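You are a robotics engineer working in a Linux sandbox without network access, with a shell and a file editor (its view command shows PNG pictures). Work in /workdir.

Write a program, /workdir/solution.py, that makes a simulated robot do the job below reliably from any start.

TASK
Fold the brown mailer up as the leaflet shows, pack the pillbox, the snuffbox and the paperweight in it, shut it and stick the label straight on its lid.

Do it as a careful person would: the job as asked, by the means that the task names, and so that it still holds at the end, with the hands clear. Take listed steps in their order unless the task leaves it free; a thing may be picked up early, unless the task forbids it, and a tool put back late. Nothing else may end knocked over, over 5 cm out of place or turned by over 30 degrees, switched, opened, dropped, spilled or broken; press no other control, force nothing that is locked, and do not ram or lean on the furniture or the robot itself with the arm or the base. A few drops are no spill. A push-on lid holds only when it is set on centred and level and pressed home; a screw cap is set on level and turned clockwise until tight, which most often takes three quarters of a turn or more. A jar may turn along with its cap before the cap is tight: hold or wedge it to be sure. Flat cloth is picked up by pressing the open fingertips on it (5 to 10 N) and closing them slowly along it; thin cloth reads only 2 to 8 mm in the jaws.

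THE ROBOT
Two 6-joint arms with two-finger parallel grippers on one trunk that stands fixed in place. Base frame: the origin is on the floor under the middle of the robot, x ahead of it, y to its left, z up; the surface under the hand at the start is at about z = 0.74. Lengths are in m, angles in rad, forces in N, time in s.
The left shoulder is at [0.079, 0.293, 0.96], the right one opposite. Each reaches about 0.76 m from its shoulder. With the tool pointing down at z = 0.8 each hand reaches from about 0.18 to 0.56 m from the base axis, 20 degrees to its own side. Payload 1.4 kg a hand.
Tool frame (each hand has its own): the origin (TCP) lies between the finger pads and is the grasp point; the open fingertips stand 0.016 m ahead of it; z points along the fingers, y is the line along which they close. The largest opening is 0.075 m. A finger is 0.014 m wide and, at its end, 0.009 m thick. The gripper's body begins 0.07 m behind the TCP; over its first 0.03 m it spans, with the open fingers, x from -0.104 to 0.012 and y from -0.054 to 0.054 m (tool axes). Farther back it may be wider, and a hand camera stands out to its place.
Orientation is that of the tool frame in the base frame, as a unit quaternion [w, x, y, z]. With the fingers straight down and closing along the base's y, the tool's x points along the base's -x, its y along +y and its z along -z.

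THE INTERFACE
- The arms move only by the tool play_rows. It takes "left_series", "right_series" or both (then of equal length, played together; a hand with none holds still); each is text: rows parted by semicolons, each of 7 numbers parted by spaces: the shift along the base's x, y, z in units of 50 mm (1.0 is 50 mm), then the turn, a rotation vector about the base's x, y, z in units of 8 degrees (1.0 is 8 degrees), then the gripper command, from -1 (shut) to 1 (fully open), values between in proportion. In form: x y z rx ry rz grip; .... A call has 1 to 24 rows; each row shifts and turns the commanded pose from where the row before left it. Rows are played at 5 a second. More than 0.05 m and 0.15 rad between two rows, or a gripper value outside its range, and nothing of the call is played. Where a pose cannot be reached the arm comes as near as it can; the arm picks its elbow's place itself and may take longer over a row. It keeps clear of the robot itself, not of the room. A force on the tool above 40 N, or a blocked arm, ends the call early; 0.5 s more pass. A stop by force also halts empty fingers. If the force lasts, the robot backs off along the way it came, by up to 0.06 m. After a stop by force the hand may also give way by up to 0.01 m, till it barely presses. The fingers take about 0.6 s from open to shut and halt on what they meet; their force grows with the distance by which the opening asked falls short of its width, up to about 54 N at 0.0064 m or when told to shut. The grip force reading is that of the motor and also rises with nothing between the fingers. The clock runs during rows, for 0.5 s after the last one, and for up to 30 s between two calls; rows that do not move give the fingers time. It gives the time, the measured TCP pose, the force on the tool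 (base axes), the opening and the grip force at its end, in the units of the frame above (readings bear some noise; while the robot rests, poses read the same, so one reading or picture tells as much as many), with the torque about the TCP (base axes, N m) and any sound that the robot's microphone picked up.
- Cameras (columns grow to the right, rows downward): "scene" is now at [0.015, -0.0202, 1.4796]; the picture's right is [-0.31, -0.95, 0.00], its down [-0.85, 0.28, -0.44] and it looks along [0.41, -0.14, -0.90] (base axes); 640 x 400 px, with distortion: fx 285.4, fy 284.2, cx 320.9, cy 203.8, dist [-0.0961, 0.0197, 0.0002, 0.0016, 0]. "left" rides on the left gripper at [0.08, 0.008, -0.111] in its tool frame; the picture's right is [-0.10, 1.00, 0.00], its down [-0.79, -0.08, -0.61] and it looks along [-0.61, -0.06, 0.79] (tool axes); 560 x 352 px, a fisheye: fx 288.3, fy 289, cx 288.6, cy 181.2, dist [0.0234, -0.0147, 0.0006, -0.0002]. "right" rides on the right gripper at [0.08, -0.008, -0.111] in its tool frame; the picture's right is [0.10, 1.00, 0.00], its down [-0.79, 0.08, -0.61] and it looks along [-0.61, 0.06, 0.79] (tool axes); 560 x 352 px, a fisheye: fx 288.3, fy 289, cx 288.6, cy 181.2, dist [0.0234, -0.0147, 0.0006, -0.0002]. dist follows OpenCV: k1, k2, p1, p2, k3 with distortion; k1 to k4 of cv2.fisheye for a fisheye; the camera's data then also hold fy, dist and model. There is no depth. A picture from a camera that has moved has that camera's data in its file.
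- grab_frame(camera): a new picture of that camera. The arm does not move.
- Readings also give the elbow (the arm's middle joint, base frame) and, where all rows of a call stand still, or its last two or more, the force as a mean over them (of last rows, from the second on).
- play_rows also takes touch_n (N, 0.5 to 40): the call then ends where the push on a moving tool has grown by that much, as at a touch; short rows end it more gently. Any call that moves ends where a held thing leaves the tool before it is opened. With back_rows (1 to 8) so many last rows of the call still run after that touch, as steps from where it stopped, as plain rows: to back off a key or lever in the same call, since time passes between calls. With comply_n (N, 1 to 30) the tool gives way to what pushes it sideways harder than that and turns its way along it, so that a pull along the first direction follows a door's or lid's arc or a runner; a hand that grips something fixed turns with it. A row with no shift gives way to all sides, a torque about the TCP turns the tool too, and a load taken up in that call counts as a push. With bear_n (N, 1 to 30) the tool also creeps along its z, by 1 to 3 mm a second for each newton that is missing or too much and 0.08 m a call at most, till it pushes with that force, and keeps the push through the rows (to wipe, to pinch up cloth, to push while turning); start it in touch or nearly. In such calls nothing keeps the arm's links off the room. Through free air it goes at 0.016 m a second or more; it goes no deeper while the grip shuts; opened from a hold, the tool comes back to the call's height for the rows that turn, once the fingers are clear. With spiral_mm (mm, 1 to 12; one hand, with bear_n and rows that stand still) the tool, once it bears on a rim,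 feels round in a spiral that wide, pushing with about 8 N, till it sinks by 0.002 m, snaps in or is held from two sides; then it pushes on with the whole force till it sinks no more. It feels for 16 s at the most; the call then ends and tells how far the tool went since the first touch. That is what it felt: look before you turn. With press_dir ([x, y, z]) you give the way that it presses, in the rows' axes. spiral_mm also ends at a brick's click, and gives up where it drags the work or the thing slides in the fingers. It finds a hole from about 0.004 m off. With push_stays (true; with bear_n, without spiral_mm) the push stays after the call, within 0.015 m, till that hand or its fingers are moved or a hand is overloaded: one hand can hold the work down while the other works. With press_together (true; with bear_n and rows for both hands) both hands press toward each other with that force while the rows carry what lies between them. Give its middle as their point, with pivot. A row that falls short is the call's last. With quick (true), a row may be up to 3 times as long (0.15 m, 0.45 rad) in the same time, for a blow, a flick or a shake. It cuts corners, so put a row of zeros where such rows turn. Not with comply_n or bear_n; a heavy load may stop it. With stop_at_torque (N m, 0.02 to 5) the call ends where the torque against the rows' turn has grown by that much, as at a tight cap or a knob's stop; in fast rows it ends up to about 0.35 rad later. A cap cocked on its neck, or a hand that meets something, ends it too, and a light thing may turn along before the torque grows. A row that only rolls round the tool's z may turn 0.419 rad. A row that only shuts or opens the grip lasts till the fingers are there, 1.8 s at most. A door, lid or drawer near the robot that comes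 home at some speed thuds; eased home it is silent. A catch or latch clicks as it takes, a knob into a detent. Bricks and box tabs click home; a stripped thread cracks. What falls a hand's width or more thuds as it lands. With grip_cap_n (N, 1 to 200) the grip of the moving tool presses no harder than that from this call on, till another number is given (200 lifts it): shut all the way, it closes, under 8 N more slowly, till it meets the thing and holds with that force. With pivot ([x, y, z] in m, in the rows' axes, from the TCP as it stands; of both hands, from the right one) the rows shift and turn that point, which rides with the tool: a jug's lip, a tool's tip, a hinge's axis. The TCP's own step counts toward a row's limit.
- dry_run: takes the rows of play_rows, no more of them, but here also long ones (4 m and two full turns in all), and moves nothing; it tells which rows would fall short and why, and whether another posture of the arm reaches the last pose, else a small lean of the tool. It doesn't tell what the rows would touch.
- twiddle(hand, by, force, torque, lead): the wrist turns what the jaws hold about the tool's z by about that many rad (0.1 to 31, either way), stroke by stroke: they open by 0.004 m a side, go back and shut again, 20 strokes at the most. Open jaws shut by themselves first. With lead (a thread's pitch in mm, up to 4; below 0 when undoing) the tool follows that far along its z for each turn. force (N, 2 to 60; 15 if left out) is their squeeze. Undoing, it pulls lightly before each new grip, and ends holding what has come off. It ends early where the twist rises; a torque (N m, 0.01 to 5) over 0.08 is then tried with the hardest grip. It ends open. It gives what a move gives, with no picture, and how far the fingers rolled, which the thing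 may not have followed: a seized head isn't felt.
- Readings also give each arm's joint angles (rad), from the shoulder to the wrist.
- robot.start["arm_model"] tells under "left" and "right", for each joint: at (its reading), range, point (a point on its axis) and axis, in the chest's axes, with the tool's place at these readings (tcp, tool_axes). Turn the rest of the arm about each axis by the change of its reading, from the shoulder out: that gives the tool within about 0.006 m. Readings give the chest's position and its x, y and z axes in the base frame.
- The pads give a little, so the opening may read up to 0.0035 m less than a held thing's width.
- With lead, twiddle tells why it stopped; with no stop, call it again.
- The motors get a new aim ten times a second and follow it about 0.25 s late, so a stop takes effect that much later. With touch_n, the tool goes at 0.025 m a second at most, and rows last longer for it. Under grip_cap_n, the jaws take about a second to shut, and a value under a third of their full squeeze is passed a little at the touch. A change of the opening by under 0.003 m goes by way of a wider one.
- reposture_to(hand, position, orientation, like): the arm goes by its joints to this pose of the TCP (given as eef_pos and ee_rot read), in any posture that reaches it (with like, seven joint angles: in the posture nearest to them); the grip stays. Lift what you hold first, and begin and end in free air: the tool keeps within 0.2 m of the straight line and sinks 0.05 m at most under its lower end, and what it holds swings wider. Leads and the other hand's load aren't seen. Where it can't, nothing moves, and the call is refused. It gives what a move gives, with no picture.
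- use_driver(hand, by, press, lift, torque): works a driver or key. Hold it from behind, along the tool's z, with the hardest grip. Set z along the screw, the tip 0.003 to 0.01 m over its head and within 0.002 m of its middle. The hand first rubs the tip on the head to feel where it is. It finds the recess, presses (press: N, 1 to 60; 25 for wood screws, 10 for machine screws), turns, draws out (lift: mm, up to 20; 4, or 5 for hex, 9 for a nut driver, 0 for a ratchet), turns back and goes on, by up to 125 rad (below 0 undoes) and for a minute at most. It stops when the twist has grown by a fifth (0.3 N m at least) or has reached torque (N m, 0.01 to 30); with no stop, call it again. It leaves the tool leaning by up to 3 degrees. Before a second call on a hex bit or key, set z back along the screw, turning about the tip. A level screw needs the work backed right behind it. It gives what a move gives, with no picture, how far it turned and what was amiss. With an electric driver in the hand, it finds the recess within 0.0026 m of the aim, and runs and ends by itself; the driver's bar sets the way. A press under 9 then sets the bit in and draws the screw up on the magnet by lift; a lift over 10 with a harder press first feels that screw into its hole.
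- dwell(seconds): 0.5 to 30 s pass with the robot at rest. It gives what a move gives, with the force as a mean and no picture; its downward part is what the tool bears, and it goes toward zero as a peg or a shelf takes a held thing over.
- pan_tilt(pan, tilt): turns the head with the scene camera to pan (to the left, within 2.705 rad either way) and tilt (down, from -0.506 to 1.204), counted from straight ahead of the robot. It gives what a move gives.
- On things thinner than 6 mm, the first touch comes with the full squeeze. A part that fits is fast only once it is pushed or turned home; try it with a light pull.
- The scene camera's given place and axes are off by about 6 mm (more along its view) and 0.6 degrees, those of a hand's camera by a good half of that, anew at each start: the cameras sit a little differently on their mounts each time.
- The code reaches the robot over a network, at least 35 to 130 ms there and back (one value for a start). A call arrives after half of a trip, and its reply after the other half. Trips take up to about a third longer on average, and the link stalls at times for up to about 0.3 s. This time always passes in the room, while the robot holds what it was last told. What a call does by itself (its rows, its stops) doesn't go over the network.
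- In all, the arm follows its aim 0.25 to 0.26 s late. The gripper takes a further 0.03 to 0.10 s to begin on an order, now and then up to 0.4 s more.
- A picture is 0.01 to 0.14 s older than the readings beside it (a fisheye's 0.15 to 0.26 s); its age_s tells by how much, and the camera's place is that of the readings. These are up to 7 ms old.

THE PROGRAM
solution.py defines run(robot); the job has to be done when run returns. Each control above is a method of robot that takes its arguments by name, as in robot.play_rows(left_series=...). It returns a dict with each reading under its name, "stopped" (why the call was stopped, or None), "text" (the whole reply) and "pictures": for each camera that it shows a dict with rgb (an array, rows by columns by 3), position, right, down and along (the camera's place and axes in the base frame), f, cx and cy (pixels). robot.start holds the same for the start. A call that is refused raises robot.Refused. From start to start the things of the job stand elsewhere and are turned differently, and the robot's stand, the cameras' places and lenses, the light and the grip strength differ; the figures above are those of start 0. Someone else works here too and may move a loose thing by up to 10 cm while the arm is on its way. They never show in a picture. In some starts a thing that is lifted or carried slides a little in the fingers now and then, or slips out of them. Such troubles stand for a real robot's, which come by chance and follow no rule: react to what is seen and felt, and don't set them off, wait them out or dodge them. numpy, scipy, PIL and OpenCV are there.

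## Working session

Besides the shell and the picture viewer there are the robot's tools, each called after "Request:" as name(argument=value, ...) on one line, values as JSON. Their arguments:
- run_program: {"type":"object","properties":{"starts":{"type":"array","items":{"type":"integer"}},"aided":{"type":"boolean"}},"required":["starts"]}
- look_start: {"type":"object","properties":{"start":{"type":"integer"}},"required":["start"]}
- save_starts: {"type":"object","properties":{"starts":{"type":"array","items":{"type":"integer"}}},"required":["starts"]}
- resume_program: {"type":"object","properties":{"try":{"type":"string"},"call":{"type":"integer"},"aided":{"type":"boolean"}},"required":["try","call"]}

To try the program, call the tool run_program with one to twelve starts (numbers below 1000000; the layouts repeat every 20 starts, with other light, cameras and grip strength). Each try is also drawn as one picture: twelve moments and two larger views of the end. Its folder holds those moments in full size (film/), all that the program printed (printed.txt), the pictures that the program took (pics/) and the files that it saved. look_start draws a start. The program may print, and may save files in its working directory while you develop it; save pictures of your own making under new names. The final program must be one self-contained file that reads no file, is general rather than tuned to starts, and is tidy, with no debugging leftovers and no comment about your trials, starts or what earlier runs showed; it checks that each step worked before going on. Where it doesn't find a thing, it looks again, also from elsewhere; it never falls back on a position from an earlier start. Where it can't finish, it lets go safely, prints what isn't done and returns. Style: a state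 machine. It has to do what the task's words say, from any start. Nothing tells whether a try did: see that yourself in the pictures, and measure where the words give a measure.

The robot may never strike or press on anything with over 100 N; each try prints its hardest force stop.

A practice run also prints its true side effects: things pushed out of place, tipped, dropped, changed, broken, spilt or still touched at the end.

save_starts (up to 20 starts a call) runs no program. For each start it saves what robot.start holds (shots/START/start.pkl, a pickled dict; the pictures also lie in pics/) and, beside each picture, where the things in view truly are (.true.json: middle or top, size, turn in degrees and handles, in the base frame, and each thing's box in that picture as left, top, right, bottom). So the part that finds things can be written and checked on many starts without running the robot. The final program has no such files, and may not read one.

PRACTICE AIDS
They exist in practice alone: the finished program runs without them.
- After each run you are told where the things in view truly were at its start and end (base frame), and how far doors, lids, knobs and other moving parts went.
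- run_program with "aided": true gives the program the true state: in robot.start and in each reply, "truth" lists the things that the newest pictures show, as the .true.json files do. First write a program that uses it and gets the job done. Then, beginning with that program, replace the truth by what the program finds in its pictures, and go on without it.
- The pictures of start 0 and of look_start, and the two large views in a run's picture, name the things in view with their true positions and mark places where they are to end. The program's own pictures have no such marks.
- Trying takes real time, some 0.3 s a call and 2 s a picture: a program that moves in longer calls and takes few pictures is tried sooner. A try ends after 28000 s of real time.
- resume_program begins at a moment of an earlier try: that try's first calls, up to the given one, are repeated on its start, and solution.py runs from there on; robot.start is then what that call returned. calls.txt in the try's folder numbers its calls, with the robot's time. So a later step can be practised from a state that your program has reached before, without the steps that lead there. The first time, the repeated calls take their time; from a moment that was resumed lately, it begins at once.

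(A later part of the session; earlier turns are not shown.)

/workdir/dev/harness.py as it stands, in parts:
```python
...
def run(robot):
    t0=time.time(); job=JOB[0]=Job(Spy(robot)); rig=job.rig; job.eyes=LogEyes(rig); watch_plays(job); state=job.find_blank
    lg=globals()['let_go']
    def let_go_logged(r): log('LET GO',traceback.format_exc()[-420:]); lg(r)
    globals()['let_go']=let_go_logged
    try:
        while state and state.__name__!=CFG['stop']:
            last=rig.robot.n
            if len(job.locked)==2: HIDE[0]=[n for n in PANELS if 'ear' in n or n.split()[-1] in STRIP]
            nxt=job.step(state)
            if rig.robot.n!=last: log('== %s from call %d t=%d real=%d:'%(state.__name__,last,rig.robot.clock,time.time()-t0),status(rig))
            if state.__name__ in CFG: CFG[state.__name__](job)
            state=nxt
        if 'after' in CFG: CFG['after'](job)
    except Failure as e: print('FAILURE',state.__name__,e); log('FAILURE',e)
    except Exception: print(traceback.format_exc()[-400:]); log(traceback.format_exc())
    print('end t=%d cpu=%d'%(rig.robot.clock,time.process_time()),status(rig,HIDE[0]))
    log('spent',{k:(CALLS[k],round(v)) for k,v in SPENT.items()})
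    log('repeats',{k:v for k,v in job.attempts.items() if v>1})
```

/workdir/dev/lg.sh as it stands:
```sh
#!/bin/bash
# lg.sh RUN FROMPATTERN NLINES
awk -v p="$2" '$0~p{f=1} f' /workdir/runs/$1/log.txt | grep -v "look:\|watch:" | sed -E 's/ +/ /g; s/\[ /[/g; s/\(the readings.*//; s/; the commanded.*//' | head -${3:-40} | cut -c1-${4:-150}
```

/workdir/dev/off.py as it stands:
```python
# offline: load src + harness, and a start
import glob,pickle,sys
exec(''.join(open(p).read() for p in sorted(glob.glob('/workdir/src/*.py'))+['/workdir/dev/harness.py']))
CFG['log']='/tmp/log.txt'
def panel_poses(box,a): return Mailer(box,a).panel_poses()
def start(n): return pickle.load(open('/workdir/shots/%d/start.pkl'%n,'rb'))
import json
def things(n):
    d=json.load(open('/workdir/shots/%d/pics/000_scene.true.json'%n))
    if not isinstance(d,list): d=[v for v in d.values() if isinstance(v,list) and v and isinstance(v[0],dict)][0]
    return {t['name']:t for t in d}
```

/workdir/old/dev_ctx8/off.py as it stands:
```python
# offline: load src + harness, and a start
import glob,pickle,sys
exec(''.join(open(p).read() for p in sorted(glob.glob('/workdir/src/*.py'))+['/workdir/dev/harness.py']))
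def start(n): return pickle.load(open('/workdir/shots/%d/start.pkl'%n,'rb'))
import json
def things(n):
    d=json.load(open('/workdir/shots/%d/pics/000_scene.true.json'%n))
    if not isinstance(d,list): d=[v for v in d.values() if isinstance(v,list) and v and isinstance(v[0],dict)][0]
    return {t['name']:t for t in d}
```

```bash
cd /workdir; for s in 61 69; do echo "#### $s"; grep -E "^== " runs/089_start$s/log.txt | sed -E 's/ +/ /g; s/from call //; s/t=[0-9]+ real=[0-9]+//' | cut -c1-190 | head -32; done
```

```text
#### 61
== find_blank 0 : | (331.7 15.0 -10.7)
== calibrate 3 : | (331.7 15.0 -10.7)
== calibrate 30 : | (331.7 15.0 -10.7)
== find_label 57 : | (331.7 15.0 -10.7)
== clear_table 59 : | (331.8 15.0 -10.7)
== clear_table 72 : | (331.8 15.0 -10.7)
== clear_table 85 : | (331.8 15.0 -10.7)
== clear_table 98 : | (331.8 15.0 -10.7)
== centre_blank 105 : | (302.6 128.3 -2.0)
== lift_back_wall 113 : B=26 Rw=1 | (302.4 128.0 -2.0)
== raise_back_wall 128 : B=150 lid=4 LBe=-22 RBe=-21 Rw=1 | (302.7 128.0 -2.0)
== make_room 140 : F=1 B=150 lid=2 LBe=-18 RBe=-17 Rw=-43 | (444.0 135.4 -5.2)
== make_room 155 : F=1 B=150 lid=2 LBe=-18 RBe=-17 Rw=-43 | (419.6 137.0 -1.0)
== lift_front_wall 162 : F=48 B=77 lid=1 LBe=-14 RBe=-16 Rw=-42 | (406.7 136.0 -0.5)
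== raise_front_wall 180 : F=87 B=77 lid=1 LFe=-9 LBe=-16 RFe=-9 RBe=-16 Rw=-42 | (408.6 135.7 0.2)
== fold_ears 193 : F=84 B=82 lid=1 LFe=-9 LBe=-16 RFe=89 RBe=86 Rw=-42 | (408.0 135.7 0.0)
== fold_ears 210 : F=82 B=77 lid=1 LFe=88 LBe=88 RFe=89 RBe=86 Rw=-42 | (408.0 135.6 0.0)
== fold_sides 227 : F=87 B=77 lid=1 LFe=88 LBe=88 RFe=89 RBe=86 Rw=-43 | (409.0 135.2 0.0)
== fold_sides 241 : F=87 B=77 lid=1 LFe=88 LBe=88 RFe=88 RBe=86 Rw=-43 Rt=20 Ri=2 | (409.8 145.0 -0.5)
== fold_sides 253 : F=87 B=77 lid=1 LFe=88 LBe=88 RFe=89 RBe=86 Rw=-43 Ro=43 Rt=21 Ri=3 | (404.1 157.2 -3.7)
== fold_sides 265 : F=87 B=77 lid=2 LFe=88 LBe=88 RFe=88 RBe=86 Rw=-43 Ro=42 Rt=21 Ri=3 | (405.0 156.9 -3.7)
== fold_sides 279 : F=87 B=80 lid=2 LFe=88 LBe=87 RFe=89 RBe=86 Rw=-42 Ro=52 Rt=35 Ri=71 | (402.0 155.2 -7.5)
== fold_sides 304 : F=87 B=80 lid=2 LFe=88 LBe=87 RFe=89 RBe=86 Rw=-43 Ro=52 Rt=35 Ri=71 | (402.0 155.3 -7.5)
== fold_sides 318 : F=86 B=88 lid=1 LFe=88 LBe=87 RFe=88 RBe=86 Rw=-42 Ro=52 Rt=35 Ri=71 | (406.0 153.9 -11.8)
== fold_sides 343 : F=87 B=86 lid=1 LFe=88 LBe=87 RFe=88 RBe=86 Rw=-42 Ro=52 Rt=35 Ri=71 | (407.0 143.1 0.0)
== fold_sides 352 : F=87 B=88 lid=1 LFe=88 LBe=87 RFe=88 RBe=86 Rw=-42 Ro=52 Rt=30 Ri=73 | (408.0 142.1 -4.4)
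== fold_sides 377 : F=87 B=87 lid=1 LFe=88 LBe=87 RFe=88 RBe=86 Rw=-42 Ro=52 Rt=32 Ri=73 | (410.0 138.8 -9.5)
== fold_sides 399 : F=87 B=85 lid=1 LFe=88 LBe=87 RFe=88 RBe=86 Rw=-42 Ro=52 Rt=32 Ri=73 | (408.0 139.3 0.0)
== fold_sides 408 : F=87 B=87 lid=2 LFe=88 LBe=87 RFe=88 RBe=86 Rw=-42 Ro=52 Rt=32 Ri=73 | (412.0 138.8 -5.2)
== fold_sides 430 : F=87 B=86 lid=2 LFe=87 LBe=87 RFe=88 RBe=86 Rw=-42 Ro=52 Rt=30 Ri=75 | (415.0 135.9 -9.5)
== fold_sides 452 : F=87 B=85 lid=2 LFe=87 LBe=87 RFe=88 RBe=86 Rw=-42 Ro=52 Rt=29 Ri=75 | (414.0 138.0 -0.5)
== fold_sides 461 : F=87 B=88 lid=2 LFe=87 LBe=87 RFe=88 RBe=86 Rw=-42 Ro=52 Rt=31 Ri=75 | (417.0 135.9 -5.2)
#### 69
== find_blank 0 : | (344.0 60.0 14.8)
== calibrate 3 : | (344.0 60.0 14.8)
== calibrate 30 : | (344.0 60.0 14.8)
== find_label 57 : | (344.0 60.0 14.8)
== clear_table 59 : | (344.1 60.1 14.8)
== clear_table 70 : | (344.0 60.1 14.8)
== clear_table 83 : | (344.1 60.0 14.8)
== clear_table 96 : | (344.1 60.0 14.8)
== clear_table 109 : | (344.0 60.0 14.8)
== centre_blank 116 : | (296.9 122.0 3.1)
== lift_back_wall 124 : B=2 lid=-1 | (297.0 121.8 3.0) t1
== lift_back_wall 139 : B=27 Rw=1 | (296.9 121.6 3.0)
== raise_back_wall 154 : B=150 lid=2 LBe=-20 RBe=-20 | (297.0 121.3 3.0)
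== make_room 166 : B=150 lid=1 LBe=-20 RBe=-20 | (406.8 143.0 0.1)
== lift_front_wall 174 : F=48 B=74 LBe=-15 RBe=-15 | (421.0 145.0 0.4)
== raise_front_wall 192 : F=86 B=74 LFe=-8 LBe=-15 RFe=-8 RBe=-15 | (421.4 145.0 0.5)
== fold_ears 205 : F=83 B=80 LFe=-8 LBe=-15 RFe=85 RBe=84 | (421.8 145.0 0.5)
== fold_ears 222 : F=83 B=75 LFe=-8 LBe=-15 RFe=68 RBe=90 | (421.7 145.0 0.5)
== fold_ears 234 : F=80 B=77 LFe=92 LBe=87 RFe=68 RBe=90 | (421.2 145.0 0.6)
== fold_sides 251 : F=87 B=89 tuck=-1 LFe=91 LBe=87 RFe=68 RBe=90 Rw=2 | (422.0 145.1 0.8)
== fold_sides 265 : F=87 B=88 tuck=-1 LFe=91 LBe=87 RFe=68 RBe=90 Rw=2 Rt=23 Ri=3 | (422.1 151.2 0.2)
== fold_sides 277 : F=80 B=88 tuck=-1 LFe=91 LBe=87 RFe=75 RBe=90 Rw=1 Ro=13 Rt=23 Ri=2 | (422.9 150.7 0.2)
== fold_sides 289 : F=80 B=88 tuck=-1 LFe=91 LBe=87 RFe=84 RBe=90 Rw=1 Ro=24 Rt=21 Ri=2 | (423.0 149.2 0.4)
== fold_sides 301 : F=87 B=89 tuck=-2 LFe=91 LBe=87 RFe=84 RBe=90 Rw=2 Ro=24 Rt=21 Ri=2 | (424.0 149.0 0.0)
== fold_sides 315 : F=86 B=88 lid=-1 tuck=-1 LFe=91 LBe=87 RFe=85 RBe=90 Rw=1 Ro=14 Rt=82 Ri=3 | (418.0 116.1 -3.4)
== fold_sides 337 : F=86 B=88 lid=-1 tuck=-1 LFe=91 LBe=87 RFe=85 RBe=90 Rw=1 Ro=14 Rt=82 Ri=3 | (418.0 116.0 -3.3)
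== fold_sides 349 : F=86 B=88 lid=-1 tuck=-1 LFe=91 LBe=87 RFe=85 RBe=90 Rw=1 Ro=14 Rt=82 Ri=3 | (418.0 116.0 -3.1)
== fold_sides 361 : F=86 B=88 lid=-1 tuck=-1 LFe=91 LBe=87 RFe=85 RBe=90 Rw=1 Ro=14 Rt=82 Ri=3 | (418.0 116.0 -3.1)
== fold_sides 373 : F=86 B=88 lid=-1 tuck=-1 LFe=91 LBe=87 RFe=85 RBe=90 Rw=1 Ro=14 Rt=82 Ri=3 | (419.0 115.7 -3.5)
== fold_sides 385 : F=86 B=88 lid=-1 tuck=-1 LFe=91 LBe=87 RFe=85 RBe=90 Rw=1 Ro=14 Rt=82 Ri=3 | (419.0 115.1 -3.4)
== fold_sides 397 : F=86 B=88 lid=-1 tuck=-1 LFe=91 LBe=87 RFe=85 RBe=90 Rw=1 Ro=14 Rt=82 Ri=3 | (419.0 115.0 -3.1)
== fold_sides 409 : F=86 B=88 lid=-1 tuck=-1 LFe=91 LBe=87 RFe=85 RBe=90 Rw=1 Ro=14 Rt=82 Ri=3 | (420.0 115.0 -3.4)
```

```bash
cd /workdir; cat src/f_walls.py src/g_sides.py
```

```text
# ------------------------------------------------- front and back walls

class Flap:
    """A flap in a Side's terms. Unfolded, it runs from the point `hinge` in the direction `out`; it folds towards `up`."""

    def __init__(self, hinge, out, radius, up=EZ, along=EY):
        self.hinge, self.out, self.radius = np.array(hinge, float), np.array(out, float), radius
        self.up, self.along = up, along

    def radial(self, angle):
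        return self.out * cosd(angle) + self.up * sind(angle)

    def point(self, angle, radius=None, behind=0.0):
        """A point on the flap, by default on its edge, or a little behind its outer face."""
        return self.hinge + (radius or self.radius) * self.radial(angle) - behind * self.radial(angle + 90)

    def push(self, angle, bend, bite=0.0):
        """A force from its parts round the hinge and towards it."""
        return bend * self.radial(angle + 90) - bite * self.radial(angle)


def ear_flap(wall, angle):
    """The ear of the front or back wall, with that wall at this angle."""
    way = 1 if wall == 'back' else -1
    wall = Flap((way * WALL_U, EAR_V, CARD / 2), way * EX, 55)
    return Flap(wall.hinge, EY, 48, wall.radial(angle + 90), wall.radial(angle))


def lift_edge(rig, side, flap, att, bite, bend, top, rest=0.0, roll=15, slant=0.0):
    """Push on a flap's cut edge with the side of a fingertip, carry the edge up by friction, and let it back."""
    att = np.array(att, float)
    foot = flap.point(rest) * (1, 1, 0) + side.reach(att, -flap.out) * flap.out + (side.reach(att, -EZ) - 1) * EZ
    stroke(rig, side.hand, [side.leg(foot + 8 * flap.out + 10 * EZ, att), side.leg(foot + 5 * flap.out, att, -1.5 * EZ),
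                            side.leg(foot - 2 * flap.out, att, -3 * flap.out - 1.5 * EZ),
                            side.leg(foot, att, slant * EY - 0.85 * bite * flap.out - 1.5 * EZ)], 0.04)
    offset = side.local(rig.tip(side.hand).p) - flap.point(rest)
    angles = np.r_[rest + np.array([0, 4, 8, 13]), np.linspace(rest + 20, top, int((top - rest) / 10))]
    legs = []
    for angle in angles:
        share = min((angle - rest) / 16, 1)
        push = flap.push(angle, bend * share, bite) + slant * cosd(angle) * EY
        legs.append(side.leg(flap.point(angle) + offset, att + np.r_[0, flap.out[:2]] * roll * share, push))
    stroke(rig, side.hand, legs)
    back = np.linspace(top, 0.45 * top, 4)
    legs = [side.leg(flap.point(angle) + offset + k * 4 * flap.out, att) for k, angle in enumerate(back)]
    stroke(rig, side.hand, legs + [side.leg(flap.point(back[-1]) + offset + 28 * flap.out, att)], 0.1)


def lift_back(rig, mailer):
    """Hold the floor down and lift lid and back wall by the edge of a wing, till the wall keeps a bend."""
    left, right = mailer.side('left'), mailer.side('right')
    att, wing, rest = (-45, -12, 15), Flap((WALL_U, 104, CARD / 2), EX, 143), mailer['back']
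    rows = rig.swing('right', right.pose((150, 200, 120), att), 0)
    rig.play({'right': rows + rig.swing('right', right.pose((212, 104, 60), att), after=rows[-1])})
    hold_down(rig, left, (8, 0, 3), (90, -8, 35), 22)
    if rest < 5:
        lift_edge(rig, right, wing, att, 6, 2.5, 36, slant=-1.5)
    lift_edge(rig, right, wing, att, 4, 2.5, 74, max(rest, 8), slant=-1.2)
    rig.move('right', [right.pose((190, 170, 130), att)], 0.12)
    rig.play({'left': let_up(rig, 'left', (0, 0.03, 0.06))})


def press_over(rig, side, flap, way, rest, top, hold):
    """Hook a fingertip behind a raised flap, press the flap over to `top`, hold it there and let it back.

    The way gives, at some angles of the flap, the tip's (radius, distance behind the flap) and the hand's attitude.
    """
    def leg(angle, push=True, clear=0.0, wide=0.0):
        radius, behind, w, moment, bite, *att = (np.interp(angle, list(way), part) for part in zip(*way.values()))
        force = moment / (radius * MM) * np.clip((angle - rest) / 35, 0, 1)
        return side.leg(flap.point(angle, radius + wide, behind) + w * flap.along - clear * unit(flap.radial(angle + 90) * (1, 1, 0)), att, flap.push(angle, force, bite * force + 0.7) * push)

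    def drawn(pose):
        return pose * Pose((0, 0, -0.06))

    first = leg(rest, False, 14, 6).pose
    rows = rig.swing(side.hand, drawn(first), 0)
    rig.play({side.hand: rows + rig.line(side.hand, [first], after=rows[-1])})
    stroke(rig, side.hand, [leg(angle) for angle in np.linspace(rest, top, 2 + int((top - rest) / 10))])
    rig.robot.dwell(seconds=hold)
    legs = [leg(angle, False) for angle in np.linspace(top - 10, 100, 4)] + [leg(88, False, 3), leg(78, False, 8)]
    stroke(rig, side.hand, legs + [drawn(legs[-1].pose)], 0.1)


BACK_WAY = {10: (150, 17, 86, 0.33, 0.3, -70, 0, 30, 0),
            36: (137, 37, 84, 0.33, 0.3, -70, 0, 30, 0),
            60: (122, 30, 82, 0.33, 0.3, -70, 0, 30, 0),
            90: (105, 15, 76, 0.33, 0.6, -70, 6, 30, 0),
            108: (78, 9, 70, 0.33, 0.9, -70, 16, 32, 0),
            122: (56, 7, 66, 0.34, 0.9, -70, 16, 28, 0),
            135: (54, 6, 66, 0.38, 0.5, -70, 10, 20, 0),
            155: (54, 5, 66, 0.62, 0.3, -70, 0, 12, 0)}
FRONT_WAY = {44: (47, 15, -78, 0.33, 0.1, 70, 0, 41, -9),
             70: (43, 10, -78, 0.33, 0.1, 70, 0, 41, -12),
             90: (42, 7, -78, 0.33, 0.15, 70, 0, 41, -15),
             132: (44, 6, -78, 0.38, 0.2, 70, 0, 41, -9),
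             155: (45, 5, -78, 0.6, 0.2, 70, 0, 41, -6)}


def press_back(rig, mailer):
    """Fold the back wall far over the floor, so that it springs back to upright."""
    hold_down(rig, mailer.side('left'), (-10, 172, 3), tilted(92, 42), 22, 60)
    press_over(rig, mailer.side('right'), Flap((WALL_U, 0, CARD / 2), EX, 143), BACK_WAY, mailer['back'], 160, 8)
    rig.play({'left': let_up(rig, 'left', (0, 0.03, 0.08))})


def press_front(rig, mailer, more):
    """Fold the front wall far over the floor, so that it springs back to upright."""
    right, att = mailer.side('right'), (70, 0, 41)
    hold_down(rig, mailer.side('left'), (-8, 182, 3), tilted(92, 32), 22, 60)
    rig.play({'right': rig.swing('right', right.pose((-110, 40, 130), att), 0)})
    press_over(rig, right, Flap((-WALL_U, 0, CARD / 2), -EX, 55.2), FRONT_WAY, mailer['front'] - 3, 161 + more, 10)
    rig.play({'left': let_up(rig, 'left', (0, 0.03, 0.08))})
    rig.move('right', [right.pose((-110, 60, 140), att)], 0.12)


def lift_front(rig, mailer):
    """Tip the blank back by its lid, pinch the raised front wall and bend it up against the table."""
    tipper, pincher, back = mailer.side('left'), mailer.side('right'), min(mailer['back'], 82)
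    lid, att = Flap((WALL_U, 35, 1.4), EX, 118), (80, -38, 20)
    tips = [tipper.leg(lid.point(back - a, behind=-1.4 - tipper.reach(att, EX)), att) for a in (-10, 0, 8, 16, 23.5)]
    lean, gap, wall = 42, 50, Flap((-WALL_U, 65, 1.4), -EX, 16)
    jaws, across = (90, 0, 15, -lean), np.array([cosd(lean), 0, sind(lean)]) * gap / 2
    under = wall.point(90 - lean)
    before = under + (-52, 0, 8)
    rows = rig.swing('right', pincher.pose(before + across + (10, 20, 70), jaws), gap * MM)
    rig.play({'right': rows + rig.line('right', [pincher.leg(before + across, jaws)], after=rows[-1])})
    aside = tips[0].pose.shifted(tipper.vector((-15, 130, 20)) * MM)
    rows = rig.swing('left', aside, 0)
    rig.play({'left': rows + rig.line('left', tips[:1], 0.12, after=rows[-1])})
    rig.move('left', tips[1:], 0.04)
    rig.move('right', [pincher.leg(under + across, jaws)], 0.04)

    def leg(angle, bend=1.0):
        return Leg(pincher.pose(wall.point(angle), jaws[:3] + (angle - 90,)), None,
                   pincher.wrench(-3.5 * bend * EZ, wall.hinge + 103 * EX - wall.point(angle)))

    rig.move('left', tips[-2:-1], 0.04)
    rig.move('right', [pincher.leg(under + across / 2, jaws, gap=gap / 2), leg(90 - lean)._replace(gap=0)], 0.02)
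    rig.move('left', tips[-3::-1] + [aside], 0.12)
    rig.play({'left': rig.swing('left', PARK['left'])})
    rig.move('right', [leg(a) for a in (52, 60, 70, 80, 92)], 0.04, 25)
    rig.robot.dwell(seconds=3)
    rig.move('right', [leg(80, 0.5), leg(65, 0), leg(55, 0)], 0.04, 25)
    rig.grip('right', 0.02)
    rig.move('right', [pincher.pose(wall.point(55, 75) + 10 * EZ, jaws[:3] + (-35,))], 0.08)


# ------------------------------------------------------ ears and side walls

EAR_WAY = {'front': {-20: (42, 9, 8, 0.07, 0.5, -75, -20, 15, 0),
                     20: (41, 9, 9, 0.07, 0.7, -75, -20, 17, 0),
                     45: (39, 9, 10, 0.07, 0.6, -75, -18, 20, 0),
                     90: (37, 6, 12, 0.08, 0.3, -75, -5, 22, 0),
                     125: (35, 8, 14, 0.08, 0.2, -80, 4, 26, 0),
                     160: (35, 9, 14, 0.09, 0.2, -80, 6, 27, 0)},
           'back': {-20: (42, 22, 13, 0.06, 0.5, -40, -28, 37, 0),
                    0: (40, 18, 13, 0.06, 0.5, -40, -28, 35, 0),
                    45: (37, 8, 13, 0.06, 0.4, -42, -35, 34, 0),
                    90: (35, 7, 14, 0.07, 0.2, -55, -38, 25, 0),
                    125: (35, 8, 15, 0.08, 0.2, -68, -36, 10, 0),
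                    150: (35, 8, 15, 0.08, 0.2, -70, -36, 5, 0)}}
EAR_TOP, EAR_WALL = {'front': 134, 'back': 142}, {'front': 90, 'back': 80}


def fold_ears(rig, mailer, hand, walls, more):
    """Sweep one side's ears of these walls far into the box, so that they spring back to square."""
    side = mailer.side(hand)
    hold_down(rig, mailer.side(OTHER[hand]), (-3, 180, 3), tilted(108, 16), 18, 50)
    for wall in walls:
        press_over(rig, side, ear_flap(wall, min(mailer[wall], EAR_WALL[wall])), EAR_WAY[wall], mailer[f'{hand} {wall} ear'], EAR_TOP[wall] + more, 5)
        rig.move(hand, [side.pose((-40, 190, 130), (-30, -10, 25))], 0.15)
    rig.play({OTHER[hand]: let_up(rig, OTHER[hand], 0.09 * EZ)})


SIDE_U, ROLL_REACH = 3, 28
SIDE_FLAP = Flap((SIDE_U, OUTER_V, CARD / 2), EY, TIP_V + 2 - OUTER_V)
CREASE = [(3, 0, 5.3, -3), (8, 0.3, 5.3, -8), (14, 1, 5.3, -14), (21, 2.5, 5.3, -20), (29, 3.3, 5.3, -22), (34, 3.5, 5.3, -20)]
RAISE = [(7, 0.5, 3.5, 8), (12, 1, 4, 9), (18, 2, 4, 11), (25, 3, 3.5, 13), (33, 4, 2.8, 16), (42, 5, 2, 19), (52, 6, 1.2, 22),
         (64, 7, 0.6, 24), (76, 8, 0.4, 26), (88, 9, 0.4, 26), (100, 10, 0.4, 26)]
ROLL = [(22, 32, 29, 30, None, 0, 0), (45, 34, 31, 32, None, 0.5, 0), (65, 38, 33, 34, None, 1.5, 0), (82, 42, 34, 36, 12, 1.8, 0.6),
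        (92, 52, 35, 36, 24, 2.5, 2), (92, 76, 35, 30, 8, 2.5, 5), (92, 95, 36, 22, 0, 2.5, 6), (92, 120, 37, 12, -1, 2.5, 5.5),
        (92, 145, 37, 4, -1, 2, 3), (92, 160, 37, 1, -1, 2, 2)]


def hold_floor(rig, side):
    hold_down(rig, side, (-1, 39, 3), (96, -15, 29), 16, 0, 90)


def leave_floor(rig, side):
    legs = [Leg(None, push=NO_PUSH), side.pose((-1, 55, 35), (96, -15, 32)), side.pose((-10, 95, 100), (96, -15, 36)), side.pose((-20, 190, 150), (70, -10, 25))]
    rig.move(side.hand, legs, 0.15)


def crease_side(rig, side):
    """Lift a flat side strip by its cut edge, so that it keeps a kink and its edge stays off the table."""
    att, down = (0, -23, 0), -1.2 * EZ
    foot = SIDE_FLAP.point(0) * (1, 1, 0) + side.reach(att, -EY) * EY + (side.reach(att, -EZ) - 0.3) * EZ
    rig.play({side.hand: rig.swing(side.hand, side.pose(foot + (0, 15, 60), att), 0)})
    legs = [side.leg(foot + (0, 7, 10), att), side.leg(foot + 3 * EY, att, down), side.leg(foot - 2 * EY, att, down - 3 * EY)]
    stroke(rig, side.hand, legs + [side.leg(foot - EY, att, down + (rub, -4.5, 0)) for rub in (3, -3, 0)], 0.04)
    offset = side.local(rig.tip(side.hand).p) - SIDE_FLAP.point(0)
    legs = [side.leg(SIDE_FLAP.point(angle, SIDE_FLAP.radius - short) + offset, (0, -23, lean),
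                     SIDE_FLAP.push(angle, 1.6 * min(1, angle / 20), bite)) for angle, short, bite, lean in CREASE]
    stroke(rig, side.hand, legs)
    rig.robot.dwell(seconds=1.5)
    stroke(rig, side.hand, [legs[3]._replace(push=NO_PUSH), side.pose(SIDE_FLAP.point(12) + 16 * EY, att)], 0.08)


def raise_side(rig, side):
    """Carry a side strip's kinked edge up on a fingertip till the wall nearly stands, and let it spring back."""
    att = (0, -20, 8)
    foot = SIDE_FLAP.point(0) + (side.reach(att, -EY) - 3) * EY + 5 * EZ
    rig.play({side.hand: rig.swing(side.hand, side.pose(foot + (0, 22, 35), att), 0)})
    stroke(rig, side.hand, [side.leg(foot + (0, 12, 3), att), side.leg(foot, att, -3.5 * EY)], 0.06)
    offset = side.local(rig.tip(side.hand).p) - SIDE_FLAP.point(RAISE[0][0])
    legs = [side.leg(SIDE_FLAP.point(angle, SIDE_FLAP.radius - short) + offset * (1, 1, 1 - angle / 130), (0, -20 - max(0, angle - 46) / 5, lean),
                     SIDE_FLAP.push(angle, 1.6 * min(1, (angle - 5) / 14), bite)) for angle, short, bite, lean in RAISE]
    stroke(rig, side.hand, legs)
    rig.robot.dwell(seconds=2)
    stroke(rig, side.hand, [leg._replace(push=NO_PUSH) for leg in legs[-2:-7:-1]] + [legs[-6].pose.shifted(side.vector((0, 8, -5)) * MM)], 0.1)


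def strip_point(outer, bend, reach, behind=0.0):
    """A point by a side wall's inner panel, `reach` from its hinge, with the wall folded by these angles."""
    strip = Flap((SIDE_U, OUTER_V, CARD / 2), EY, TOP_V - OUTER_V)
    hinge = strip.point(outer) + (INNER_V - TOP_V) * strip.radial(outer + min(0.8 * bend, 92))
    return hinge + reach * strip.radial(outer + bend) - behind * strip.radial(outer + bend + 90)


def roll_leg(side, outer, bend, back, lean, clear, inward, down):
    """The inner fingertip on the inner panel's back, the other one `clear` of the upright wall, or shut."""
    axes = side.box.R @ about(EX, -side.sign * lean) @ attitude(0, back, 180)
    point = strip_point(outer, bend, ROLL_REACH, 4.8)
    gap = 0 if clear is None else max(0, (OUTER_V + CARD / 2 + clear - point[1]) / cosd(lean) - 3.3)
    shift = axes[:, 1] * side.sign * (gap / 2 + 3.3) + 3 * axes[:, 2]
    return Leg(Pose(side.pose(point, (0, 0, 0)).p + shift * MM, axes), gap * MM, side.wrench((0.4 * down, -inward, -down)))


def roll_side(rig, side, again):
    """Roll a raised side strip over the ears and squeeze its tab along the floor into the slot."""
    legs = [roll_leg(side, *key) for key in ROLL[4 * again:]]
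    first = legs[0].pose.shifted(side.vector((0, 25, -6) if again else (0, 12, 0)) * MM)
    rows = rig.swing(side.hand, first * Pose((0, 0, -0.07)), 0.07 * again)
    rig.play({side.hand: rows + rig.line(side.hand, [first], after=rows[-1])})
    stroke(rig, side.hand, legs[:-2])
    rig.robot.dwell(seconds=4)
    stroke(rig, side.hand, legs[-2:])


def lock_side(rig, side, clicks):
    """Squeeze a rolled wall, and rock the hand so that the inner finger drives the tab down, till there is one more click."""
    def leg(lean, down=0.0, twist=0.0, gap=0, z=26):
        leg = side.leg((SIDE_U, EAR_V + 0.5, z), (0, -35, lean), (0.2 * down, 0, -down), gap)
        return leg._replace(push=leg.push + np.r_[0, 0, 0, side.box.R @ EX * side.sign * twist])

    rig.move(side.hand, [leg(0)])
    rig.grip(side.hand, 0)
    leave_floor(rig, Side(side.box, OTHER[side.hand]))
    for lean, twist in ((-3, 1.0), (-7, 1.6), (-12, 1.6), (-17, 1.6)):
        if rig.clicks == clicks:
            rig.move(side.hand, [leg(lean, 10, twist)])
    gap = 22 if rig.clicks > clicks else 70
    rig.grip(side.hand, 0, grip_cap_n=22)
    rig.move(side.hand, [leg(-3, 4)])
    rig.grip(side.hand, 0.016)
    rig.move(side.hand, [leg(0, gap=gap, z=30)], grip_cap_n=200)
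    rig.move(side.hand, [side.leg((SIDE_U - 25, EAR_V, 100), (0, -33, 0))], 0.1)


def nudge_walls(rig, side, back):
    """Push the front wall and pull the back wall upright, where the friction in their creases keeps them."""
    att = (0, -20, 15)
    front = np.array([-WALL_U - CARD / 2 - side.reach(att, EX), 60, 46])
    rows = rig.swing(side.hand, side.pose(front + (-25, 10, 45), att), 0)
    rows += rig.line(side.hand, [side.leg(front - 20 * EX, att)], after=rows[-1])
    rig.play({side.hand: rows})
    stroke(rig, side.hand, [side.leg(front + 2 * EX, att, 3 * EX)], 0.03)
    stroke(rig, side.hand, [side.leg(front - 12 * EX, att)], 0.02)
    hook, wing = (-10, -15, 42), Flap((WALL_U, 116, CARD / 2), EX, 108)
    behind, out = wing.point(back, behind=22), 42 * EY
    legs = [side.pose(front + (-25, 30, 45), att), side.pose((0, 165, 125), hook), side.pose(behind + out, hook), side.pose(behind, hook)]
    rig.move(side.hand, legs, 0.15)
    stroke(rig, side.hand, [side.leg(wing.point(98, behind=7), hook, -0.7 * EX)], 0.05)
    stroke(rig, side.hand, [side.leg(wing.point(84, behind=12), hook)], 0.025)
    rig.move(side.hand, [side.pose(wing.point(84, behind=12) + out, hook), side.pose((3, 220, 90), (0, -20, 20))], 0.15)
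```

```bash
cd /workdir; grep -h "== raise_back_wall" runs/089*/log.txt | cut -c1-130; dev/lg.sh 089_start61 "== lift_back_wall" 36 190; dev/lg.sh 089_start69 "press_back" 12 190
```

```text
== raise_back_wall from call 146 t=274 real=532: B=152 lid=2 LBe=-24 RBe=-24 Rw=1 | (295.2 -1.0 0.9)
== raise_back_wall from call 128 t=236 real=464: B=150 lid=4 LBe=-22 RBe=-21 Rw=1 | (302.7 128.0 -2.0)
== raise_back_wall from call 135 t=256 real=494: B=153 lid=9 tuck=1 LBe=-26 RBe=-26 Rw=1 | (303.2 11.7 -1.1)
== raise_back_wall from call 115 t=223 real=438: B=154 lid=5 tuck=1 LBe=-24 RBe=-24 Rw=1 | (292.7 14.0 -0.8)
== raise_back_wall from call 138 t=252 real=505: B=151 lid=4 LBe=-22 RBe=-22 | (301.0 40.0 0.4)
== raise_back_wall from call 154 t=293 real=539: B=150 lid=2 LBe=-20 RBe=-20 | (297.0 121.3 3.0)
== raise_back_wall from call 181 t=276 real=557: B=152 lid=2 LBe=-24 RBe=-24 Rw=1 | (307.2 4.7 2.9)
== raise_back_wall from call 160 t=248 real=498: B=150 lid=2 LBe=-21 RBe=-21 Rw=1 | (306.2 121.3 -2.6)
== raise_back_wall from call 128 t=250 real=478: B=128 lid=8 LBe=-23 RBe=-23 Rw=1 | (306.3 84.0 -1.6)
== raise_back_wall from call 149 t=214 real=458: B=151 lid=2 LBe=-22 RBe=-22 Rw=1 | (307.7 115.0 1.7)
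== raise_back_wall from call 128 t=239 real=459: B=151 lid=2 LBe=-22 RBe=-22 Rw=1 | (306.0 8.0 -0.3)
== lift_back_wall from call 113 t=196 real=385: B=26 Rw=1 | (302.4 128.0 -2.0)
 129 hold_down:6 l[-9 176 4] d[-1 -4 -1] g59 | B=26 Rw=1 | (302.5 128.0 -2.0)
 130 press_over:15 r[210 84 38] d[2 0 0] g0 | B=26 Rw=1 | (302.9 128.0 -1.9)
 132 press_over:16 r[2 79 35] d[0 -13 -10] g0 l[-8 175 4] d[-2 -3 -1] g60 | B=128 lid=15 LBe=-11 RBe=-11 Rw=1 | (302.6 128.0 -2.0)
 134 press_over:19 r[106 110 158] d[1 -2 1] g0 l[-8 174 4] d[-2 -2 -1] g60 | B=150 lid=4 LBe=-22 RBe=-21 Rw=1 | (303.0 128.1 -1.8)
 135 press_back:4 l[-9 203 85] d[-2 -1 -2] g59 | B=150 lid=4 LBe=-22 RBe=-21 Rw=1 | (303.0 128.1 -1.8)
 SEEN q226 2.5s B=90 LBe=-21 RBe=-20 (301.4 129.5 -1.7) err(-1 1 0.3) 
== raise_back_wall from call 128 t=236 real=464: B=150 lid=4 LBe=-22 RBe=-21 Rw=1 | (302.7 128.0 -2.0)
 141 drag_blank:16 l[-21 188 72] d[-1 0 1] g0 r[-21 190 73] d[-1 -2 0] g0 | B=150 lid=4 LBe=-22 RBe=-21 Rw=1 | (302.6 128.0 -2.0)
 MOVED brown mailer 111 mm [0.414, 0.14, 0.742] -91.0 0 call 142
 143 drag_blank:17 l[110 204 61] d[1 1 1] g0 r[121 170 61] d[3 2 2] g0 | B=150 lid=4 LBe=-22 RBe=-21 Rw=1 | (413.4 139.8 -1.2)
 MOVED brown mailer 91 mm [0.378, 0.142, 0.827] -101.0 41 call 144
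 MOVED brown mailer 42 mm [0.398, 0.141, 0.79] -101.0 26 call 145
 MOVED brown mailer 66 mm [0.444, 0.135, 0.742] -95.0 0 call 146
 SEEN q-98 17.4s F=70 B=90 lid=38 LBe=6 Lo=20 Li=116 RBe=52 Ro=13 Ri=108 (414.9 145.5 -3.4) err(-29 10 1.8) Rw 0/-42 Ro 12/0
 149 park:1 l[-69 267 229] d[0 1 1] g74 r[-48 530 229] d[2 1 1] g74 | F=1 B=150 lid=2 LBe=-18 RBe=-17 Rw=-43 | (443.8 135.5 -5.2)
 SEEN q212 1.1s B=83 LBe=-20 RBe=-18 Rw=-42 (443.3 137.6 -4.9) err(-1 2 0.2) 
== make_room from call 140 t=278 real=541: F=1 B=150 lid=2 LBe=-18 RBe=-17 Rw=-43 | (444.0 135.4 -5.2)
 156 drag_blank:16 l[-21 189 71] d[-1 -1 2] g0 r[-24 187 72] d[2 1 1] g0 | F=1 B=150 lid=2 LBe=-18 RBe=-17 Rw=-43 | (443.9 135.4 -5.2)
 MOVED brown mailer 24 mm [0.42, 0.137, 0.741] -91.0 0 call 157
 157 drag_blank:17 l[-74 184 62] d[-1 1 1] g0 r[-38 189 61] d[2 0 2] g0 | F=1 B=150 lid=2 LBe=-18 RBe=-17 Rw=-43 | (419.6 137.0 -1.0)
 SEEN q226 0.5s B=82 LBe=-19 RBe=-17 Rw=-43 (418.9 139.1 -0.7) err(-1 2 0.3) 
== make_room from call 155 t=289 real=559: F=1 B=150 lid=2 LBe=-18 RBe=-17 Rw=-43 | (419.6 137.0 -1.0)
 163 lift_front:10 r[-97 64 38] d[1 1 0] g49 | F=1 B=79 lid=2 LBe=-18 RBe=-17 Rw=-43 | (419.8 136.9 -1.1)
 164 lift_front:13 l[41 35 117] d[1 0 2] g0 | F=1 B=79 lid=2 LBe=-18 RBe=-17 Rw=-43 | (419.8 136.9 -1.1)
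 165 lift_front:14 l[108 35 105] d[0 0 1] g0 | F=1 B=77 lid=2 LBe=-16 RBe=-17 Rw=-42 | (426.1 136.8 -2.1) t18
 166 lift_front:15 r[-43 66 30] d[0 -1 0] g49 | F=1 B=77 lid=2 LBe=-16 RBe=-17 Rw=-42 | (426.3 136.8 -2.2) t18
 167 lift_front:21 l[94 35 110] d[0 0 2] g0 | F=1 B=77 lid=2 LBe=-16 RBe=-17 Rw=-42 | (426.1 136.8 -2.2) t18
 168 lift_front:22 r[-61 65 14] d[-1 0 -1] g4 | F=37 B=70 LBe=-14 RBe=-17 Rw=-42 | (413.5 136.8 -0.8) t8
 169 lift_front:23 l[26 167 137] d[0 -2 2] g0 | F=37 B=72 LBe=-14 RBe=-13 Rw=-42 | (412.3 136.3 -0.2) t8
 170 lift_front:24 l[-182 259 229] d[0 0 1] g0 | F=38 B=73 LBe=-14 RBe=-13 Rw=-42 | (412.3 135.9 -0.6) t8
 171 lift_front:25 r[-60 70 13] d[9 -5 4] g2 | F=87 B=75 LBe=-14 RBe=-16 Rw=-42 | (409.7 133.0 -0.8) t6
 173 lift_front:27 r[-62 67 13] d[1 -2 1] g2 | F=49 B=75 LBe=-14 RBe=-16 Rw=-42 | (410.1 135.1 -0.4) t6
 174 lift_front:28 r[-62 67 13] d[1 -2 2] g20 | F=49 B=75 lid=1 LBe=-14 RBe=-16 Rw=-42 | (408.5 135.3 -0.2) t2
 175 lift_front:29 r[-97 65 72] d[2 0 1] g20 | F=48 B=77 lid=1 LBe=-14 RBe=-16 Rw=-42 | (406.8 135.8 -0.5)
 SEEN q242 1.9s F=48 B=79 LBe=-18 RBe=-17 Rw=-42 (406.5 137.1 -0.2) err(-0 1 0.3) 
 161 press_back:4 l[-9 202 82] d[0 -1 1] g60 | B=150 lid=2 LBe=-20 RBe=-20 | (297.1 121.2 3.0)
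 SEEN q199 1.7s B=91 LBe=-20 RBe=-19 (301.6 126.3 3.2) err(5 5 0.2) 
== raise_back_wall from call 154 t=293 real=539: B=150 lid=2 LBe=-20 RBe=-20 | (297.0 121.3 3.0)
 167 drag_blank:16 l[-23 187 72] d[1 1 1] g0 r[-24 190 73] d[2 -2 -1] g0 | B=150 lid=2 LBe=-20 RBe=-20 | (297.1 121.4 3.0)
 MOVED brown mailer 114 mm [0.411, 0.135, 0.742] -90.0 0 call 168
 169 drag_blank:17 l[131 196 60] d[0 -1 3] g0 r[105 180 64] d[1 0 -1] g0 | B=150 lid=2 LBe=-20 RBe=-20 | (410.8 135.0 0.2)
 SEEN q211 0.6s B=87 LBe=-20 RBe=-20 (411.8 149.0 0.2) err(5 6 0.1) 
== make_room from call 166 t=307 real=562: B=150 lid=1 LBe=-20 RBe=-20 | (406.8 143.0 0.1)
 175 lift_front:10 r[-97 65 40] d[2 0 -2] g49 | B=85 lid=1 LBe=-20 RBe=-20 | (407.0 143.0 0.0)
 176 lift_front:13 l[41 35 119] d[0 0 1] g0 | B=85 lid=1 LBe=-20 RBe=-20 | (407.0 143.0 0.0)
 177 lift_front:14 l[108 35 105] d[-1 0 0] g0 | B=76 LBe=-15 RBe=-20 | (415.8 143.9 -1.4) t15
 178 lift_front:15 r[-44 66 30] d[1 -1 0] g49 | B=76 LBe=-15 RBe=-20 | (421.8 144.8 0.0) t14
```

```bash
cd /workdir; cat src/i_find.py; ls runs/089_start79/pics | sed -n 25,50p; cat dev/vis.py | head -40
```

```text
# --------------------------------------- things and label in pictures

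def level_grid(around, reach, cell, z):
    """Points of a level grid, rows along y and columns along x."""
    xs, ys = (np.arange(-r, r + cell / 2, cell) + middle for middle, r in zip(around, np.broadcast_to(reach, 2)))
    return np.stack([*np.meshgrid(xs, ys), np.full((len(ys), len(xs)), z)], -1)


def best_match(evidence, cell, inner, outer, yaws=(0,)):
    """Where a patch of evidence fills a rounded box of half sizes `inner` and ends before `outer`: score, row, column, yaw."""
    grid, best = level_grid((0, 0), np.hypot(*outer) // cell * cell + 3 * cell, cell, 0), (-np.inf,)
    padded = np.pad(np.float32(evidence), len(grid) // 2)
    for yaw in yaws:
        spots, power = np.abs(Pose.level(0, 0, yaw, 0).local(grid)[..., :2]), 2 if inner[0] == inner[1] else 8
        core, near, rim = (((spots / size) ** power).sum(axis=2) < 1 for size in (inner, outer, np.add(outer, 3 * cell)))
        scores = cv2.matchTemplate(padded, np.float32(core / core.sum() - 1.5 * (rim & ~near) / (rim & ~near).sum()), cv2.TM_CCORR)
        _, score, _, (column, row) = cv2.minMaxLoc(scores)
        best = max(best, (score, row, column, yaw))
    return best


MARKS = {'pillbox': (22, (14, 14), (20, 20)), 'snuffbox': (22, (11, 18), (17, 25)), 'paperweight': (9, (14, 14), (27, 27))}


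def find_thing(view, name, around, reach):
    """A thing's pose on the table by the colour of its top, and how fully that shows (0 to 1)."""
    height, inner, outer = (np.multiply(size, MM) for size in MARKS[name])
    cell = 0.002 if np.max(reach) > 0.15 else 0.001
    grid = level_grid(around, reach, cell, TABLE_Z + height)
    pixels = view.project(grid)
    red, yellow, light = (view.sample(image, pixels) for image in (view.red, view.yellow, view.light))
    marks = {'pillbox': (red > 0.23) & (yellow < 0.12), 'snuffbox': (red < -0.12) & (yellow > 0.1)}
    rims = cv2.dilate(np.uint8(marks['pillbox'] | marks['snuffbox']), np.ones((round(0.012 / cell),) * 2))
    gold = ((yellow > 0.17) | (light > 520) & (yellow > 0.09)) & (red > -0.04) & (rims == 0)
    mark = marks.get(name, cv2.morphologyEx(np.uint8(gold), cv2.MORPH_CLOSE, np.ones((round(0.006 / cell) | 1,) * 2)) > 0)
    score, row, column, yaw = best_match(mark, cell, inner, outer, range(0, 180, 15) if name == 'snuffbox' else (0,))
    middle = grid[row, column]
    for _ in range(3 * (score > 0.2)):
        points = grid[mark & (np.linalg.norm(grid - middle, axis=2) < outer[1] + 0.002)]
        middle, (xx, xy, _, yy) = points.mean(axis=0), np.cov(points[:, :2].T).ravel()
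        yaw = np.degrees(np.arctan2(2 * xy, xx - yy)) / 2 + 90
    return Pose.level(*middle[:2], yaw), score


LABEL_LENGTH, LABEL_WIDTH, LABEL_Z = 75, 50, TABLE_Z + FEEDER_SIZE[2]


def fit_label(view, label):
    """The label's pose, set right within its own plane by its bright edges, and the share of them that shows."""
    half = np.array([LABEL_LENGTH, LABEL_WIDTH, 0]) / 2
    outward = np.repeat([EX, -EX, EY, -EY], [9, 9, 13, 13], axis=0)
    along = np.concatenate([np.linspace(-0.85, 0.85, count) for count in (9, 9, 13, 13)])
    points = half * (outward + along[:, None] * np.cross(EZ, outward))
    J = np.c_[outward[:, :2], np.cross(points, outward)[:, 2], np.ones(len(points))]
    for reach in (8, 5, 3):
        offsets = np.arange(-reach - 2, reach + 2.1, 0.25)
        light = view.sample(view.light, view.project(label.apply((points[:, None] + offsets[:, None] * outward[:, None]) * MM)), np.nan)
        drop = np.nan_to_num(light[:, :-16] - light[:, 16:]) * (light[:, :-16] > 430)
        top = (drop - 0.8 * drop.max(axis=1, keepdims=True)).clip(0) + 1e-9
        miss, clear, step = top @ offsets[8:-8] / top.sum(axis=1), drop.max(axis=1) > 90, np.zeros(4)
        for width in (reach, 2, 1):
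            robust = J.T * clear / (1 + ((miss - J @ step) / width) ** 2)
            step = np.linalg.solve(robust @ J + np.diag([0.01, 0.01, 10, 3]), robust @ miss)
        label = label * Pose((step[0] * MM, step[1] * MM, 0), turn(step[2] * EZ))
    return label, np.mean(clear & (np.abs(miss - J @ step) < 1.5))


def find_label(view, around, reach, z=LABEL_Z):
    """The pose of a label that lies level at this height, and how fully it shows (0 to 1)."""
    cell = 0.002
    grid = level_grid(around, reach, cell, z)
    white = view.sample((view.light > 450) & (np.abs(view.red) < 0.04) & (np.abs(view.yellow) < 0.06), view.project(grid))
    white = cv2.morphologyEx(white, cv2.MORPH_CLOSE, np.ones((5, 5)))
    filled, row, column, yaw = best_match(white, cell, (0.033, 0.021), (0.042, 0.030), range(-80, 81, 8))
    label, edged = fit_label(view, Pose.level(*grid[row, column, :2], yaw, z))
    return label, min(filled + 0.1, edged)
036_scene.json
036_scene.png
039_right.json
039_right.png
043_right.json
043_right.png
046_right.json
046_right.png
050_right.json
050_right.png
054_right.json
054_right.png
057_right.json
057_right.png
061_right.json
061_right.png
065_right.json
065_right.png
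069_scene.json
069_scene.png
071_scene.json
071_scene.png
074_right.json
074_right.png
123_scene.json
123_scene.png
exec(open('/workdir/dev/off.py').read())
from PIL import Image
def truth_of(d):
    m=true_mailer(d['truth'],d['now']) or Mailer(d['before'][0],true_angles(d['truth']))
    return m
def overlay(v,m,pose=None,scale=2,box=None,colour=(0,255,255),img=None):
    im=cv2.resize(v.rgb,None,fx=scale,fy=scale,interpolation=cv2.INTER_CUBIC) if img is None else img
    allp=[]
    for n,P in m.panel_poses().items():
        o=PANELS[n].outline; o=np.vstack([a+(b-a)*t for a,b in zip(o,np.roll(o,-1,0)) for t in np.arange(0,1,.1)])
        px=(v.project(P.apply(o),pose)+.5)*scale-.5; allp.append(px)
        for p in px: cv2.circle(im,tuple(np.round(p).astype(int)),0,colour,-1)
    return im,np.vstack(allp)
def crop(im,px,w,h):
    c=((px.min(0)+px.max(0))/2).astype(int); x=int(np.clip(c[0]-w//2,0,im.shape[1]-w)); y=int(np.clip(c[1]-h//2,0,im.shape[0]-h))
    return im[y:y+h,x:x+w]
def path_of(t):
    r,c=t.split(':'); a,b=r.split('/'); return glob.glob('/workdir/runs/%s_start%s/snap_%s_*.pkl'%(a,b,c))[0]
def show(V,m,size=440):
    fit=Fit(V,m); out=[]
    for v,e,sc in zip(V,fit.edges(m),(2.5,1.25,1.25)):
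        im=cv2.resize(v.rgb,None,fx=sc,fy=sc,interpolation=cv2.INTER_CUBIC); px=(v.project(e.points)+.5)*sc-.5
        for p,s in zip(px,e.support): cv2.circle(im,tuple(np.round(p).astype(int)),1,(0,255,0) if s>0.1 else (255,0,0) if s<-0.1 else (255,255,0),-1)
        out.append(crop(im,px,size+60,size))
    return np.hstack(out)
```

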